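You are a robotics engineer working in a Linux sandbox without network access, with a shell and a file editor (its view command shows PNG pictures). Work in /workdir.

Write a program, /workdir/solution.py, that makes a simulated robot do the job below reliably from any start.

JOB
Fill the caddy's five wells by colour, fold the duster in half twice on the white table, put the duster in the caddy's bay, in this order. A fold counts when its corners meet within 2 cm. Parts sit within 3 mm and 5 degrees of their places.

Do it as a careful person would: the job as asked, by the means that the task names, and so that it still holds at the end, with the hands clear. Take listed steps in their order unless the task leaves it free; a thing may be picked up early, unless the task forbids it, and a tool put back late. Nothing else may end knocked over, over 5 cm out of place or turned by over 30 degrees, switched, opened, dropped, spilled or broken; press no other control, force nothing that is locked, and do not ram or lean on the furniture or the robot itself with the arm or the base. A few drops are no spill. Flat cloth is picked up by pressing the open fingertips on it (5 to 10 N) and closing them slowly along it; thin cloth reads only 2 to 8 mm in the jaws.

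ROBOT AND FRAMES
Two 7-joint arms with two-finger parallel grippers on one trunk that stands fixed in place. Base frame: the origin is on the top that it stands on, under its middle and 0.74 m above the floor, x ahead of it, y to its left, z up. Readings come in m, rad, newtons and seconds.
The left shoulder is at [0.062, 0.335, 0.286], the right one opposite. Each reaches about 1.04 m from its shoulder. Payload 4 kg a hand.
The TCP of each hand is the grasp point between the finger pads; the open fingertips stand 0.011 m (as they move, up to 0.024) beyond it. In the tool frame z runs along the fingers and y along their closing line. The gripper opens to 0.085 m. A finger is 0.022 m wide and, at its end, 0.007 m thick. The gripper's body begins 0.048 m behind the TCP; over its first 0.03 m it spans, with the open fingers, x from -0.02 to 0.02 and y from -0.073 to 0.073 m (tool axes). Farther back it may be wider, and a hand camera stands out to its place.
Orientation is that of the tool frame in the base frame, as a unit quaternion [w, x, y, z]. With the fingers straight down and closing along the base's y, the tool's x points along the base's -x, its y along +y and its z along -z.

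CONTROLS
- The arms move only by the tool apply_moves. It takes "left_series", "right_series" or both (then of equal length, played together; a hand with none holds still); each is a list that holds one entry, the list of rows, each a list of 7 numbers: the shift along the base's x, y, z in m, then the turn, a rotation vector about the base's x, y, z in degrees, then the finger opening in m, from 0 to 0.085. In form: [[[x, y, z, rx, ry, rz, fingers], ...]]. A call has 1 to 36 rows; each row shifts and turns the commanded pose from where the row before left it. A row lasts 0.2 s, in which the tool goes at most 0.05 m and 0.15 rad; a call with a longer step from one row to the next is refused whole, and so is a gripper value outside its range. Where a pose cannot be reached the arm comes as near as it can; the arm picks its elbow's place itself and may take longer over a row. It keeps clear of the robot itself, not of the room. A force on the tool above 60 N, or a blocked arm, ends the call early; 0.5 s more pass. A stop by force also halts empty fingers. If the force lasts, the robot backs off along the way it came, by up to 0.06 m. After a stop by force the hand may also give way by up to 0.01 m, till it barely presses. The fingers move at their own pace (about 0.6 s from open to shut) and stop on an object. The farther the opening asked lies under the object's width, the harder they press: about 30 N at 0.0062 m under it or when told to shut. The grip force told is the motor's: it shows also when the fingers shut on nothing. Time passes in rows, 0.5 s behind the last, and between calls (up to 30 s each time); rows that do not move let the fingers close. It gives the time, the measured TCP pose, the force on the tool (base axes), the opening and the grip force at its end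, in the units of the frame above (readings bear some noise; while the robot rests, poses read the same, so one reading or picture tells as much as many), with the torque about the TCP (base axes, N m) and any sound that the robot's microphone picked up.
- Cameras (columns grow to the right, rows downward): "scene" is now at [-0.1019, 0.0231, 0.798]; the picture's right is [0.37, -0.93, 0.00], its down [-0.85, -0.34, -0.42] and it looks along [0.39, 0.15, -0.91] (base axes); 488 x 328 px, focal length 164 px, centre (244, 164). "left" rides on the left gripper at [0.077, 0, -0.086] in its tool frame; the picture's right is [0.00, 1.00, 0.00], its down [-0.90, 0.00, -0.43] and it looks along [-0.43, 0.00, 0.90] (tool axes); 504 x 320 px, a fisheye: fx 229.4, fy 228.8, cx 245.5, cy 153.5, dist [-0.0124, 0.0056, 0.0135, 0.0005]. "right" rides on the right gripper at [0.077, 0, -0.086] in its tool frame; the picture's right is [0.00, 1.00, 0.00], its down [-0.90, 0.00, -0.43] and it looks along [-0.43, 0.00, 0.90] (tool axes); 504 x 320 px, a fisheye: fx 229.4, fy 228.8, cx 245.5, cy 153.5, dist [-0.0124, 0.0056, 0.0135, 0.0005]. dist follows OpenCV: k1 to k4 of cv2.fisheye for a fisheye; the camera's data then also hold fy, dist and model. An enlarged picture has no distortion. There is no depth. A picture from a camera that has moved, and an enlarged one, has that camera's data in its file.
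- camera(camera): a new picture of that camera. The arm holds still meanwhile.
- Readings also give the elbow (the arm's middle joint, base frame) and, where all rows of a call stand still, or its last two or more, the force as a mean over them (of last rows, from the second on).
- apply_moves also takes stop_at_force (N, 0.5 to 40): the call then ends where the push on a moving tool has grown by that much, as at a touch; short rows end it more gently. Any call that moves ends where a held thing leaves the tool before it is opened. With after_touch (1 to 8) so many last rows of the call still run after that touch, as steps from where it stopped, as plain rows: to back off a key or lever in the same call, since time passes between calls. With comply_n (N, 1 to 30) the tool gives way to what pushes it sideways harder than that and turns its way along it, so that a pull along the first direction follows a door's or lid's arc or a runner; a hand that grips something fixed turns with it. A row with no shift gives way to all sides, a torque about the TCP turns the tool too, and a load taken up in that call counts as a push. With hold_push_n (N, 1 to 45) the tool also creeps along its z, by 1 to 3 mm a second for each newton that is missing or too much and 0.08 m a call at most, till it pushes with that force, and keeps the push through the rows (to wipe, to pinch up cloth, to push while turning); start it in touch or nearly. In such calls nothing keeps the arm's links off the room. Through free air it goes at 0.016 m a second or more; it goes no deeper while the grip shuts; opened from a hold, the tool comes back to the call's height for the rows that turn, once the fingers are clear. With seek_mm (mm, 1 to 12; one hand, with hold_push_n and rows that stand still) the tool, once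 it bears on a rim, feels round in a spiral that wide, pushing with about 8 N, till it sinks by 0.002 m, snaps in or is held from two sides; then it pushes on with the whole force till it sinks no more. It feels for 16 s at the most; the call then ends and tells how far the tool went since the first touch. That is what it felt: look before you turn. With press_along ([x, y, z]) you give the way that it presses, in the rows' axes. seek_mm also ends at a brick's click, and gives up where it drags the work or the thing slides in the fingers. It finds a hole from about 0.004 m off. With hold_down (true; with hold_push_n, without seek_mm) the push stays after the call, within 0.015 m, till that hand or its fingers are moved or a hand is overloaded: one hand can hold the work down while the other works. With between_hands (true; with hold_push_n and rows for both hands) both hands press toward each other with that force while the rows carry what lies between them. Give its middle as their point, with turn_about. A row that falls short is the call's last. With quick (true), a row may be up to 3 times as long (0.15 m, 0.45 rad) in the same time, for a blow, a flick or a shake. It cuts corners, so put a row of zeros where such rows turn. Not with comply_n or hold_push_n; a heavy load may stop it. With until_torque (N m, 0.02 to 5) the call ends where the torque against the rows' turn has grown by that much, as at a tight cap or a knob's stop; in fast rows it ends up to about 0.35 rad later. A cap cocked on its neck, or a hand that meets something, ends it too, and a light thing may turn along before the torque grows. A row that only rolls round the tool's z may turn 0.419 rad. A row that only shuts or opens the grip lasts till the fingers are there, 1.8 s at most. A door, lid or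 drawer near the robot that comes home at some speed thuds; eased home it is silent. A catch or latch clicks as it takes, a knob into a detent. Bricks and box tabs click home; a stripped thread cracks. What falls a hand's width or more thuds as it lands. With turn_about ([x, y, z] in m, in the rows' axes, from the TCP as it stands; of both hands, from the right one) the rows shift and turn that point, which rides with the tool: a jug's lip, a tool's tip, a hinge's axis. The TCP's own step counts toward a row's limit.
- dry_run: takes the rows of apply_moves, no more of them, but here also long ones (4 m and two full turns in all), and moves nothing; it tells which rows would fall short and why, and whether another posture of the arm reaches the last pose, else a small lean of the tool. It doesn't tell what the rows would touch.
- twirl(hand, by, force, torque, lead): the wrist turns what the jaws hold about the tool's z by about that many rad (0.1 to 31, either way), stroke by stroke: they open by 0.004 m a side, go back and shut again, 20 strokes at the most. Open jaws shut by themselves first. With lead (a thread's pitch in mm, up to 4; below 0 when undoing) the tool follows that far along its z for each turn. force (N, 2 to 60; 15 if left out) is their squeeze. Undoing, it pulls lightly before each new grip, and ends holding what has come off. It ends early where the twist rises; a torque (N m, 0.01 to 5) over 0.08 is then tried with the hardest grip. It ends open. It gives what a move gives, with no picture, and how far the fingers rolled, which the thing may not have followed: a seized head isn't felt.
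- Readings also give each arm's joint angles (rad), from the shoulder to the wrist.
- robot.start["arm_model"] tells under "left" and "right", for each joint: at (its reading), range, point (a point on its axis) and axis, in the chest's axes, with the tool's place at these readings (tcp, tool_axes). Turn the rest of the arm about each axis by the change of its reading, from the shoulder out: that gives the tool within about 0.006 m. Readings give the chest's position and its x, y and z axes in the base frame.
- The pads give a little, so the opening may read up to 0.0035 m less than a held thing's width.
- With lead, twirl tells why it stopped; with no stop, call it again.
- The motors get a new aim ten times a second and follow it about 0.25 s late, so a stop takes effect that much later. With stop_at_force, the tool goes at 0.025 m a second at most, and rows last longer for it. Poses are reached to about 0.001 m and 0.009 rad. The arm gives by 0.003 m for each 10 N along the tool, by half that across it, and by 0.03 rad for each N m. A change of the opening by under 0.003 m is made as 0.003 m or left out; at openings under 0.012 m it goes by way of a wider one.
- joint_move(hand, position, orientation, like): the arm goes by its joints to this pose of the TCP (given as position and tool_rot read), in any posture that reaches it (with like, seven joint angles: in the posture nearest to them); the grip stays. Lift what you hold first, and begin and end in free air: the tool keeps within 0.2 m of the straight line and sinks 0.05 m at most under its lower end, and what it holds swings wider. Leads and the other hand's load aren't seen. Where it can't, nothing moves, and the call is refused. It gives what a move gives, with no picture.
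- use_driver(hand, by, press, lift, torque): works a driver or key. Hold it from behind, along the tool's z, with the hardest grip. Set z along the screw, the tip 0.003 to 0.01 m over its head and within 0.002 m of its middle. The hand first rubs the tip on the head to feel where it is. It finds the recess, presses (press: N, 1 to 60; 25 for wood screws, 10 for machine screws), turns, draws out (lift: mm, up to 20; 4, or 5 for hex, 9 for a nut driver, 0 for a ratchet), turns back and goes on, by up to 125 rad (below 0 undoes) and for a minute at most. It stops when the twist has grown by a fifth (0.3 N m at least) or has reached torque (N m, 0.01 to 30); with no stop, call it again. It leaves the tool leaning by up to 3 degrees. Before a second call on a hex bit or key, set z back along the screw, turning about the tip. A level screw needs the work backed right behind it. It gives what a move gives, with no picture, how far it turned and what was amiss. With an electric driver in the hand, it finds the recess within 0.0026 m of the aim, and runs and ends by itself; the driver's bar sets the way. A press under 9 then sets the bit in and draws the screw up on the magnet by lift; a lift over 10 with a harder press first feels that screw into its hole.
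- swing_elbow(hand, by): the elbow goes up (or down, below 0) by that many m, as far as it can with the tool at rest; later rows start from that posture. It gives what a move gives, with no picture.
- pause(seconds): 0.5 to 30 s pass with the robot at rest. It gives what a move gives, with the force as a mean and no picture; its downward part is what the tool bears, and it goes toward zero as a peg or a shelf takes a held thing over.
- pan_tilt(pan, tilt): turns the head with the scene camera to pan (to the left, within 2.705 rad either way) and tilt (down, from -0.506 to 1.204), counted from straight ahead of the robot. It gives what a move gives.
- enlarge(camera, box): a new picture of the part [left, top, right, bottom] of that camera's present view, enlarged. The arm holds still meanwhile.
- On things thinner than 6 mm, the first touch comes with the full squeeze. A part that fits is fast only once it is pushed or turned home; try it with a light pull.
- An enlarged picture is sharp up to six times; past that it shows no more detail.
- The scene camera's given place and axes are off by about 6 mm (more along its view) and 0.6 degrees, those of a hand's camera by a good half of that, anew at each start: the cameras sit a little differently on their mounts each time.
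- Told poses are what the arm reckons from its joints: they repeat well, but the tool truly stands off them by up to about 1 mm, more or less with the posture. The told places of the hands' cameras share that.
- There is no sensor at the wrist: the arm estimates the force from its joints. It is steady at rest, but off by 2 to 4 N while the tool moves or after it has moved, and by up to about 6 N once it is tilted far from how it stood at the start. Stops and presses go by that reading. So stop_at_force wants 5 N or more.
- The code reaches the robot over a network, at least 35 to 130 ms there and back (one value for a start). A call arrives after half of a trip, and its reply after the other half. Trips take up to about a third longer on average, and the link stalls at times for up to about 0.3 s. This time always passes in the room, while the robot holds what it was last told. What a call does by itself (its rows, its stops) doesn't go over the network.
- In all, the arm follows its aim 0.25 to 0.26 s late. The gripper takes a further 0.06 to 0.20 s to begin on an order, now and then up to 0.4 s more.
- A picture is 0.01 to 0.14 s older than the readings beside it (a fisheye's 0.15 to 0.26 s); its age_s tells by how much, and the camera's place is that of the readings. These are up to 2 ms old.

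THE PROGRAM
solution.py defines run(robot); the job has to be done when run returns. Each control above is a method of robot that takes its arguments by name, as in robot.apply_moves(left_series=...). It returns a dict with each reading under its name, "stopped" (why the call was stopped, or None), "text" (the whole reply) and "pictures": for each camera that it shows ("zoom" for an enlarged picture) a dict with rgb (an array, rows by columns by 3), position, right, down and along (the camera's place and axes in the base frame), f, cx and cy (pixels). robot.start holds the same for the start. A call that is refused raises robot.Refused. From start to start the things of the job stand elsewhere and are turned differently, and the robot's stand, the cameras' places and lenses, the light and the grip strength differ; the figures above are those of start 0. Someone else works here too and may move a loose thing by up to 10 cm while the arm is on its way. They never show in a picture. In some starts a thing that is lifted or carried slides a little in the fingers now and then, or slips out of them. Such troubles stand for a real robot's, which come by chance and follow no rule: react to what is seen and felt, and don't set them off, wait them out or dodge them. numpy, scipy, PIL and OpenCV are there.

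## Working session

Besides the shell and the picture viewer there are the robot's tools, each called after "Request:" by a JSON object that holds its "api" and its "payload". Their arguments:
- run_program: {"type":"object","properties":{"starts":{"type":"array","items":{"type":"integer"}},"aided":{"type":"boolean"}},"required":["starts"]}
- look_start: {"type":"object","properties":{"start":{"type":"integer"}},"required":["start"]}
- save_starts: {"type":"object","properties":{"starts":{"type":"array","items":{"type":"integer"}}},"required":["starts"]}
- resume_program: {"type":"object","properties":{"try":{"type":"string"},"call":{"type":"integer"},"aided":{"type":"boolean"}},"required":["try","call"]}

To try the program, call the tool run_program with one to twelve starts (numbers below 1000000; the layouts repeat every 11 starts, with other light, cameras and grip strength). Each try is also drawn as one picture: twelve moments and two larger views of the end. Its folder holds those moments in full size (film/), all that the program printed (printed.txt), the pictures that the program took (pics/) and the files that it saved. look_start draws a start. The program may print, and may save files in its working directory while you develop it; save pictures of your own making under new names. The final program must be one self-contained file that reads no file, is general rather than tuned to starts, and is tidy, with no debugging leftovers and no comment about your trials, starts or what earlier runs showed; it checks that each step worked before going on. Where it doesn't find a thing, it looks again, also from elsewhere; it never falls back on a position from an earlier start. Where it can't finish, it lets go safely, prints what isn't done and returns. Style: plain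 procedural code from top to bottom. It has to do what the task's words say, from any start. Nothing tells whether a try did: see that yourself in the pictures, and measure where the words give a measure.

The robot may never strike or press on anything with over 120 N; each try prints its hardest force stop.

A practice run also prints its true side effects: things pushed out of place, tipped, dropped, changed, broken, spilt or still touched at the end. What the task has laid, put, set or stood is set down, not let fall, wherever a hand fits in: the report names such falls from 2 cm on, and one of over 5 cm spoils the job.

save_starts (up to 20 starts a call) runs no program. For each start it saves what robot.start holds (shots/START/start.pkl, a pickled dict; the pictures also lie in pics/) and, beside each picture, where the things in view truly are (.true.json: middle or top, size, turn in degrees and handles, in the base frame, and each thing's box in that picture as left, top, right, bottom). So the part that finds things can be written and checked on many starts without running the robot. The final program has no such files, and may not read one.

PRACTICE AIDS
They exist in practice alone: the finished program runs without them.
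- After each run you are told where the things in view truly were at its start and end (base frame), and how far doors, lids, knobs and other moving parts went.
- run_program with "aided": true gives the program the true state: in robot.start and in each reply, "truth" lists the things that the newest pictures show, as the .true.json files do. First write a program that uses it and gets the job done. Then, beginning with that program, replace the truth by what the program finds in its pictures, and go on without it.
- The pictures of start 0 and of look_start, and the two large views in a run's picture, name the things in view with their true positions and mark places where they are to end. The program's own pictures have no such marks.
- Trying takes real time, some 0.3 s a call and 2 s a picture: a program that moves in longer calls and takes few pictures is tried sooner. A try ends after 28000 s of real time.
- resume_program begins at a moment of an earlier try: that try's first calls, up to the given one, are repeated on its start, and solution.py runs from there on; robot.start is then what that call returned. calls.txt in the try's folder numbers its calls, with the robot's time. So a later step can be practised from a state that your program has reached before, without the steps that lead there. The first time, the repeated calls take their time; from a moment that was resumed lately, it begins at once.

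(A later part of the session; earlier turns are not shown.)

View /workdir/pics/m.png

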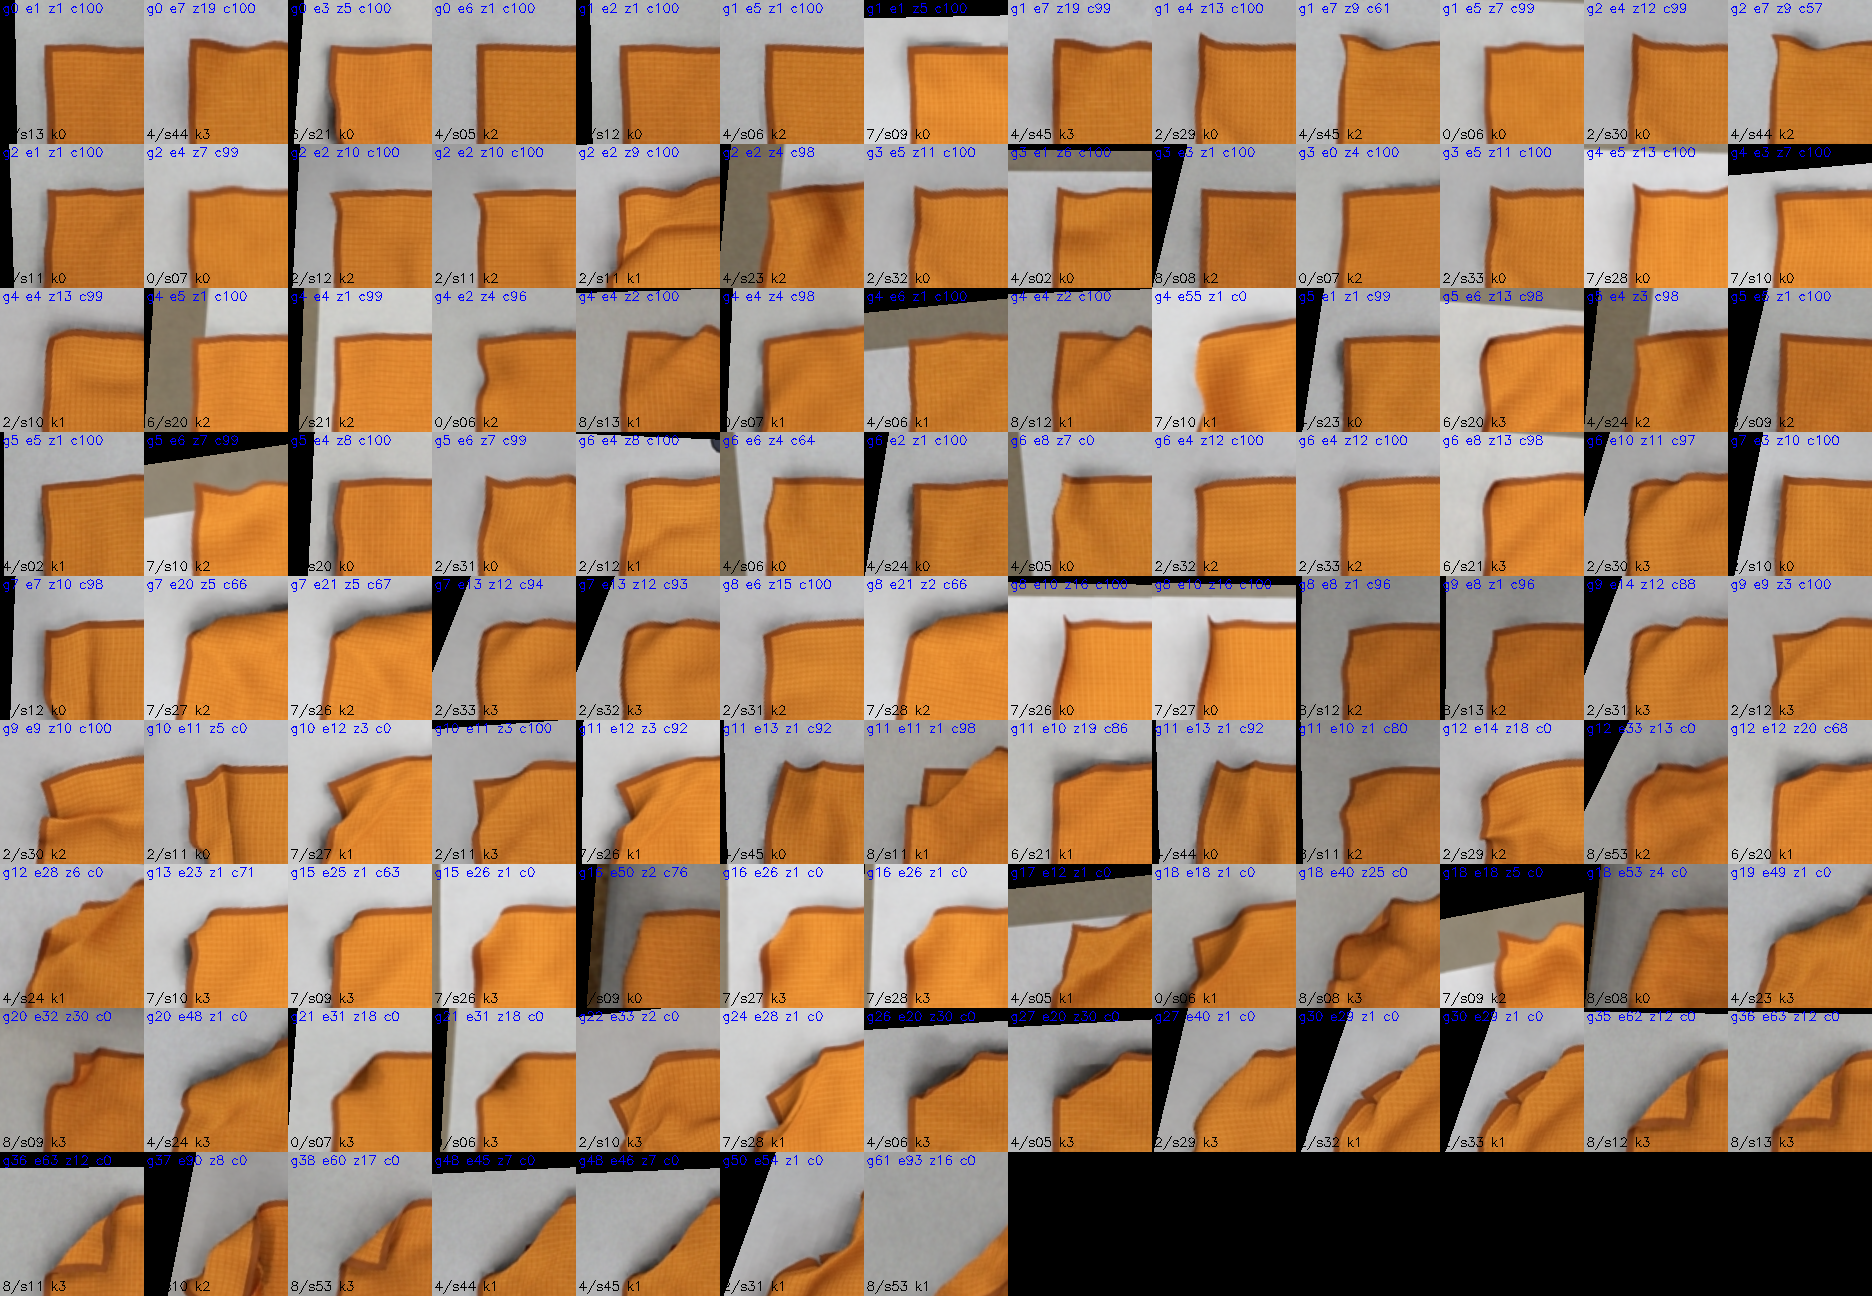

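```bash
cd /workdir && wc -l src/* && cat src/a_head.py src/b_arm.py
```

```text
    49 src/a_head.py
   368 src/b_arm.py
   161 src/c_see.py
   101 src/d_table.py
   299 src/e_find.py
   391 src/f_wells.py
   194 src/g_duster.py
   259 src/h_cloth.py
   333 src/i_fold.py
    43 src/z_run.py
  2198 total
"""Fill the caddy's wells by colour, spread and fold the duster, lay it in the caddy's bay."""
import itertools

import cv2
import numpy as np
from scipy import ndimage, optimize
from scipy.spatial.transform import Rotation

HANDS = ("left", "right")
OPEN = 0.085
UP = np.array([0.0, 0.0, 1.0])

# What the program knows at the moment: the robot, its last readings and what it has seen.
S = {}


class Stuck(Exception):
    """A step that cannot be finished."""


def unit(v):
    v = np.asarray(v, float)
    return v / (np.linalg.norm(v) + 1e-12)


def wrap(deg):
    return (deg + 180.0) % 360.0 - 180.0


def heading(v):
    return np.degrees(np.arctan2(v[1], v[0]))


def toward(deg):
    return np.array([np.cos(np.radians(deg)), np.sin(np.radians(deg))])


def turned(points, turn):
    return points @ np.array([toward(turn), toward(turn + 90)])


def at(xy, z):
    return np.array([xy[0], xy[1], z], float)


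def other(hand):
    return HANDS[1 - HANDS.index(hand)]


# ---------------------------------------------------------------- arms
# A pose is [x, y, z, yaw, lean, side, opening]: the camera's side of the tool faces the heading
# yaw, the wrist leans that way by lean and sideways by side (degrees). Yaw is not wrapped, so that
# it also tells how the wrist is wound.

UPPER_ARM, FOREARM, WRIST_TO_TCP = 0.421, 0.314, 0.3095
CELL = 0.01
MAP_X, MAP_Y = np.arange(-0.3, 0.85, CELL), np.arange(-0.95, 0.96, CELL)
MAP = np.dstack(np.meshgrid(MAP_X, MAP_Y, indexing="ij"))
POST = [([0.01, 0, 0], [0.01, 0, 0.09], 0.05), ([0, 0, 0.1], [-0.08, 0, 0.7], 0.035)]


def make_pose(xy, z, yaw, lean=0.0, side=0.0, opening=OPEN):
    return np.array([xy[0], xy[1], z, yaw, lean, side, opening], float)


def changed(pose, shift=(0, 0, 0), z=None, opening=None):
    new = pose.copy()
    new[:len(shift)] += shift
    if z is not None:
        new[2] = z
    if opening is not None:
        new[6] = opening
    return new


def axes_of(pose):
    return Rotation.from_euler("ZYX", pose[..., 3:6], degrees=True).as_matrix() * [1.0, -1.0, -1.0]


def tipping(way, angle):
    """The turn that tips an upright tool so that its wrist leads along way."""
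    return Rotation.from_rotvec(np.cross(UP, at(way, 0)) * np.radians(angle)).as_matrix()


def oriented(pose, axes):
    """The pose with the tool's axes replaced, its yaw wound as before."""
    yaw, lean, side = Rotation.from_matrix(axes * [1, -1, -1]).as_euler("ZYX", degrees=True)
    return make_pose(pose, pose[2], pose[3] + wrap(yaw - pose[3]), lean, side, pose[6])


def wrist_of(pose):
    return pose[..., :3] - WRIST_TO_TCP * axes_of(pose)[..., 2]


def bearing(hand, pose):
    """Heading of the wrist as seen from the shoulder."""
    return heading(wrist_of(pose) - S["shoulder"][hand])


def wound(hand, pose):
    """The same pose with the yaw at which the wrist is wound least."""
    new = pose.copy()
    new[3] = bearing(hand, pose) + wrap(pose[3] - bearing(hand, pose))
    return new


def measured_axes(hand):
    w, x, y, z = S["now"][hand + "_tool_rot"]
    return Rotation.from_quat([x, y, z, w]).as_matrix()


def measured(hand):
    """The pose that the readings give, with the opening last asked."""
    pose = oriented(S["aim"][hand], measured_axes(hand))
    pose[:3] = S["now"][hand + "_position"]
    return pose


def resync(hand):
    """Takes the aim from the readings and the winding from the last joint."""
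    pose = measured(hand)
    roll = np.degrees(S["now"][hand + "_joint angles"][6]) * (-1 if hand == "left" else 1)
    expected = bearing(hand, pose) + roll
    pose[3] = expected + wrap(pose[3] - expected)
    S["aim"][hand] = pose


def posture(hand, poses):
    """Elbow, wrist and the room left to the joint limits (below 0: out of reach), elbow up."""
    poses = np.atleast_2d(poses)
    shoulder, axes, wrist = S["shoulder"][hand], axes_of(poses), wrist_of(poses)
    span = wrist - shoulder
    length, flat = np.linalg.norm(span, axis=1), np.hypot(span[:, 0], span[:, 1])
    cosine = (UPPER_ARM ** 2 + length ** 2 - FOREARM ** 2) / (2 * UPPER_ARM * length)
    rise = np.arctan2(span[:, 2], flat) + np.arccos(np.clip(cosine, -1, 1))
    out = span * [1, 1, 0] / flat[:, None]
    elbow = shoulder + UPPER_ARM * (out * np.cos(rise)[:, None] + UP * np.sin(rise)[:, None])
    forearm = (wrist - elbow) / FOREARM
    bent = np.arccos(np.clip(np.sum(forearm * axes[:, :, 2], axis=1), -1, 1))
    hinge = np.cross(forearm, axes[:, :, 2])
    outward = np.cross(axes[:, :, 2], hinge)
    roll = np.degrees(np.arctan2(np.sum(outward * axes[:, :, 1], axis=1), np.sum(outward * axes[:, :, 0], axis=1)))
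    nominal = poses[:, 3] - heading(span.T)
    roll = np.radians(nominal + wrap(roll - nominal))
    room = np.min([(length - 0.255) * 5, (0.715 - length) * 5, (flat - 0.12) * 5, 1.97 - bent, bent - 0.2,
                   2.85 - np.abs(roll)], axis=0)
    return elbow, wrist, room


def tool_balls(opening):
    """Balls (x, y, z, radius in the tool frame) that cover the fingers, the gripper and its camera."""
    finger, knuckle = opening / 2 + 0.004, 0.035 + opening * 0.25
    balls = [(0, s * finger, z, 0.011) for s in (-1, 1) for z in (0.012, -0.005)]
    balls += [(0, s * (finger + 0.008), -0.028, 0.015) for s in (-1, 1)]
    balls += [(0, s * knuckle, z, 0.02) for s in (-1, 0, 1) for z in (-0.068, -0.09)]
    balls += [(0.08, s * 0.012, -0.098, 0.024) for s in (-1, 1)] + [(0.05, 0, -0.13, 0.03)]
    balls += [(0, 0, z, 0.045) for z in (-0.12, -0.17, -0.22, -0.27, -0.31)]
    return np.array(balls)


def to_segment(points, a, b):
    a, b = np.asarray(a, float), np.asarray(b, float)
    along = np.sum((points - a) * (b - a), axis=-1) / (np.sum((b - a) ** 2, axis=-1) + 1e-12)
    return np.linalg.norm(points - a - np.clip(along, 0, 1)[..., None] * (b - a), axis=-1)


def balls_at(poses, load=0.0):
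    """The tool's balls at poses; load is how far something in the jaws hangs below the TCP."""
    poses = np.atleast_2d(poses)
    balls = tool_balls(poses[:, 6].max())
    centres = poses[:, None, :3] + np.einsum("nij,kj->nki", axes_of(poses), balls[:, :3])
    radii = balls[:, 3]
    if load:
        centres = np.concatenate([centres, poses[:, None, :3] - UP * (load - 0.02)], axis=1)
        radii = np.append(radii, 0.02)
    return centres, radii


def gap_to_robot(hand, poses, load=0.0):
    """For each pose, the arm's gap to the post, the arms' feet and its own upper arm."""
    centres, radii = balls_at(poses, load)
    elbow, wrist, _ = posture(hand, poses)
    shoulder = S["shoulder"][hand]
    parts = POST + [(s * [1, 1, 0], s, 0.052) for s in S["shoulder"].values()]
    gaps = [(to_segment(centres, a, b) - r - radii).min(1) for a, b, r in parts]
    gaps.append((to_segment(centres, shoulder, elbow[:, None]) - 0.05 - radii).min(1))
    links = np.concatenate([np.linspace(elbow, wrist, 6), np.linspace(elbow, shoulder, 6)])
    gaps += [to_segment(links, a, b).min(0) - r - 0.05 for a, b, r in POST]
    return np.min(gaps, axis=0)


def gap_between(poses):
    """The gap between the two arms, for each of the poses of both."""
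    arms = []
    for hand in HANDS:
        centres, radii = balls_at(poses[hand])
        elbow, wrist, _ = posture(hand, poses[hand])
        links = np.concatenate([np.linspace(elbow, wrist, 6), np.linspace(elbow, S["shoulder"][hand], 7)])
        arms.append((np.concatenate([centres, links.transpose(1, 0, 2)], axis=1), np.append(radii, [0.05] * 13)))
    (a, a_radii), (b, b_radii) = arms
    return (np.linalg.norm(a[:, :, None] - b[:, None], axis=3) - a_radii[:, None] - b_radii).min((1, 2))


def beside_things(poses, things, load):
    """The tool's balls, the things (x, y, radius, height) near them and the level gaps between them."""
    centres, radii = balls_at(poses, load)
    flat = centres[..., :2].reshape(-1, 2)
    things = np.vstack([things, [9, 9, 0, 0]])
    near = np.all((things[:, :2] > flat.min(0) - 0.12) & (things[:, :2] < flat.max(0) + 0.12), axis=1)
    things = things[near | (things[:, 0] == 9)]
    beside = np.hypot(centres[:, :, None, 0] - things[:, 0], centres[:, :, None, 1] - things[:, 1]) - things[:, 2]
    return centres, radii, things, np.maximum(beside, 0)


def gap_to_things(poses, things, load=0.0):
    """Least gap between the tool at poses and things."""
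    centres, radii, things, beside = beside_things(poses, things, load)
    return (np.hypot(beside, np.maximum(centres[:, :, None, 2] - things[:, 3], 0)) - radii[:, None]).min()


def gap_to_table(poses):
    """Least height over the table of the gripper's body, its camera and the wrist."""
    centres, radii = balls_at(poses)
    return (centres[:, 6:, 2] - radii[6:]).min()


def lowest_clear(poses, things, load, margins):
    """For each pose, the lowest z at which the tool passes over the things with the margin."""
    centres, radii, things, beside = beside_things(poses, things, load)
    over = (radii[None, :, None] + margins[:, None, None]) ** 2 - beside ** 2
    needed = np.where(over > 0, things[:, 3] + np.sqrt(np.maximum(over, 0)), -1).max(2)
    return (needed - centres[..., 2]).max(1) + poses[:, 2]


def fits(hand, poses, things, room=0.02, gap=0.01):
    """Whether the arm reaches all the poses without touching anything."""
    return (posture(hand, poses)[2].min() > room and gap_to_robot(hand, poses).min() > gap
            and gap_to_things(poses, things) > gap)


def line(start, end, step=0.04, turn=7.5):
    """Poses a row apart from start (left out) to end; the opening is set at once."""
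    angle = np.degrees(Rotation.from_matrix(axes_of(start).T @ axes_of(end)).magnitude())
    angle = max(angle, np.abs(end - start)[3:6].max())
    count = max(1, int(np.ceil(max(np.linalg.norm((end - start)[:3]) / step, angle / turn) - 1e-6)))
    poses = np.linspace(start, end, count + 1)[1:]
    poses[:, 6] = end[6]
    return poses


def through(start, stops, step=0.04):
    stops = [start] + list(stops)
    return np.concatenate([line(a, b, step) for a, b in zip(stops, stops[1:])])


def together(start, stops, step=0.02):
    """Poses a row apart for the hands in stops, which reach each stop at the same time."""
    paths = {hand: [] for hand in stops[0]}
    for stop in stops:
        count = max(len(line(start[hand], stop[hand], step)) for hand in paths)
        for hand in paths:
            paths[hand].append(np.linspace(changed(start[hand], opening=stop[hand][6]), stop[hand], count + 1)[1:])
        start = stop
    return {hand: np.concatenate(parts) for hand, parts in paths.items()}


def paced(poses, step, turn=0.135):
    """The way through poses (the first one left out), cut into rows of equal effort."""
    axes = axes_of(poses)
    turns = Rotation.from_matrix(axes[1:] @ axes[:-1].transpose(0, 2, 1)).magnitude()
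    effort = np.maximum(np.linalg.norm(np.diff(poses[:, :3], axis=0), axis=1) / step, turns / turn)
    effort = np.concatenate([[0], np.cumsum(effort + 1e-9)])
    marks = np.linspace(0, effort[-1], int(np.ceil(effort[-1])) + 1)[1:]
    rows = np.array([np.interp(marks, effort, column) for column in poses.T]).T
    rows[:, 6] = poses[-1, 6]
    return rows


def rows_of(start, poses):
    chain = np.vstack([start, poses])
    axes = axes_of(chain)
    turns = Rotation.from_matrix(axes[1:] @ axes[:-1].transpose(0, 2, 1)).as_rotvec(degrees=True)
    return np.hstack([np.diff(chain[:, :3], axis=0), turns, np.clip(chain[1:, 6:], 0, OPEN)]).tolist()


def in_reach(hand, poses):
    """Asks the robot whether it can follow the poses from where the hand stands."""
    keep = np.unique(np.round(np.linspace(0, len(poses) - 1, min(len(poses), 36))).astype(int))
    try:
        reply = S["robot"].dry_run(**{hand + "_series": [rows_of(S["aim"][hand], poses[keep])]})
    except S["robot"].Refused:
        return False
    return "fall short" not in reply["text"]


def play(paths, **options):
    """Plays the poses of one or both hands; tells whether they got to the end."""
    count = max(len(poses) for poses in paths.values())
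    paths = {hand: np.vstack([poses] + [poses[-1]] * (count - len(poses))) for hand, poses in paths.items()}
    calls = -(-count // 36)
    for part in np.array_split(np.arange(count), calls):
        series = {hand + "_series": [rows_of(S["aim"][hand], poses[part])] for hand, poses in paths.items()}
        S["now"] = S["robot"].apply_moves(**series, **options)
        arrived = not S["now"]["stopped"]
        for hand, poses in paths.items():
            S["aim"][hand] = poses[part[-1]].copy()
            off = np.abs(measured(hand) - S["aim"][hand])
            missed = off[:3].max() > 0.008 or off[3:6].max() > 3
            if S["now"]["stopped"] or missed or "hold_push_n" in options:
                S["aim"][hand] = measured(hand)
            arrived = arrived and not missed
        if not arrived:
            return False
    return True


def move(hand, *stops, step=0.04, **options):
    return play({hand: through(S["aim"][hand], stops, step)}, **options)


def move_together(*stops, step=0.02, **options):
    return play(together(S["aim"], stops, step), **options)


def grip(hand, opening):
    return move(hand, changed(S["aim"][hand], opening=opening))


def width(hand):
    return S["now"][hand + "_width"]


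def rest(seconds=0.5):
    S["now"] = S["robot"].pause(seconds=seconds)


def route(hand, start, goal, shape, things, load, least):
    """A clear way round the shoulder, as low as may be, or None; shape bends it and twists the tool."""
    shoulder = S["shoulder"][hand][:2]
    a, b = start[:2] - shoulder, goal[:2] - shoulder
    t = np.linspace(0, 1, 31)
    bump = np.sin(np.pi * t)
    radius = np.linalg.norm(a) * (1 - t) + np.linalg.norm(b) * t + bump * (shape[0] * (1 - t) + shape[1] * t)
    poses = np.linspace(start, goal, len(t))
    poses[:, :2] = shoulder + radius[:, None] * toward(heading(a) * (1 - t) + heading(b) * t).T
    poses[:, 3] += bump * shape[2]
    poses[:, 6] = max(start[6], goal[6], width(hand))
    ease = np.minimum(1, 5 * bump)
    z = np.maximum(lowest_clear(poses, things, load, 0.003 + 0.019 * ease), least)
    z[[0, -1]] = np.maximum(z[[0, -1]], [start[2], goal[2]])
    run = np.concatenate([[0], np.cumsum(np.linalg.norm(np.diff(poses[:, :2], axis=0), axis=1))])
    for _ in range(12):
        poses[:, 2] = (ndimage.maximum_filter1d(z, 3) - np.abs(run[:, None] - run) * (1.0 if load else 0.4)).max(1)
        if poses[:, 2].max() > 0.5:
            return None
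        tight = (posture(hand, poses)[2] < 0.03 * ease - 0.03) | (gap_to_robot(hand, poses, load) < 0.022 * ease - 0.01)
        if not tight[1:-1].any():
            apart = gap_between({hand: poses, other(hand): S["aim"][other(hand)]}) > 0.025 * ease - 0.01
            return np.vstack([start, poses, goal]) if apart[1:-1].all() else None
        z = np.where(tight, poses[:, 2] + 0.025, z)
    return None


def travel(hand, goal, load=0.0, least=0.1, step=0.042, things=None):
    """Takes the hand to goal by a clear way; a load is kept low over open table. Tells if it got there."""
    start = S["aim"][hand]
    things = obstacles() if things is None else things
    far = np.linalg.norm(goal[:2] - start[:2]) > 0.1
    bends = (0.0, -0.14, -0.07, 0.07, 0.14) if load and far else (0.0,)
    ways = []
    for shapes in (itertools.product(bends, bends, (0, -50, 50) if load and far else (0,)),
                   ((b, b, twist) for b in (0.0, -0.08, 0.08, 0.16) for twist in (0, -45, 45))):
        for shape in shapes:
            poses = route(hand, start, goal, shape, things, load, least)
            if poses is not None:
                poses = paced(poses, step, 0.1 if load else 0.135)
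                ways.append((len(poses) + (drop_risk(poses, load) if load else 0), poses))
        if ways and (load or min(way[1][:, 2].max() for way in ways) < max(start[2], goal[2]) + 0.08):
            break
    for _, poses in sorted(ways, key=lambda way: way[0])[:5]:
        if in_reach(hand, poses):
            return play({hand: poses})
    return False


def parked(hand):
    s = 1 if hand == "left" else -1
    return make_pose(S["shoulder"][hand][:2] + 0.3 * toward(60 * s), 0.38, 75 * s, -10, opening=S["aim"][hand][6])


def unwind(hand, goal):
    """Goes by the joints to goal, elbow up and wrist unwound."""
    x, y, z, w = Rotation.from_matrix(axes_of(goal)).as_quat()
    s = -1 if hand == "left" else 1
    first = s * np.radians(bearing(hand, goal))
    S["now"] = S["robot"].joint_move(hand=hand, position=goal[:3].tolist(), orientation=[w, x, y, z],
                                     like=[first, 0.2, 0, 1.5, 0, 1.4, s * np.radians(goal[3]) - first])
    resync(hand)


def park(*hands):
    """Takes the hands up and aside, out of the head camera's view of the table's middle."""
    for hand in hands:
        goal = parked(hand)
        if np.abs(S["aim"][hand] - goal)[:3].max() < 0.01:
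            continue
        if abs(S["now"][hand + "_joint angles"][2]) < 0.5 and travel(hand, goal, least=0.14):
            continue
        now = S["aim"][hand]
        move(hand, changed(now, z=max(now[2], 0.4)), changed(now, (min(0, 0.38 - now[0]), 0), z=0.41))
        try:
            unwind(hand, goal)
        except S["robot"].Refused:
            if not travel(hand, goal):
                raise Stuck(f"the {hand} arm can't get out of the way")
```

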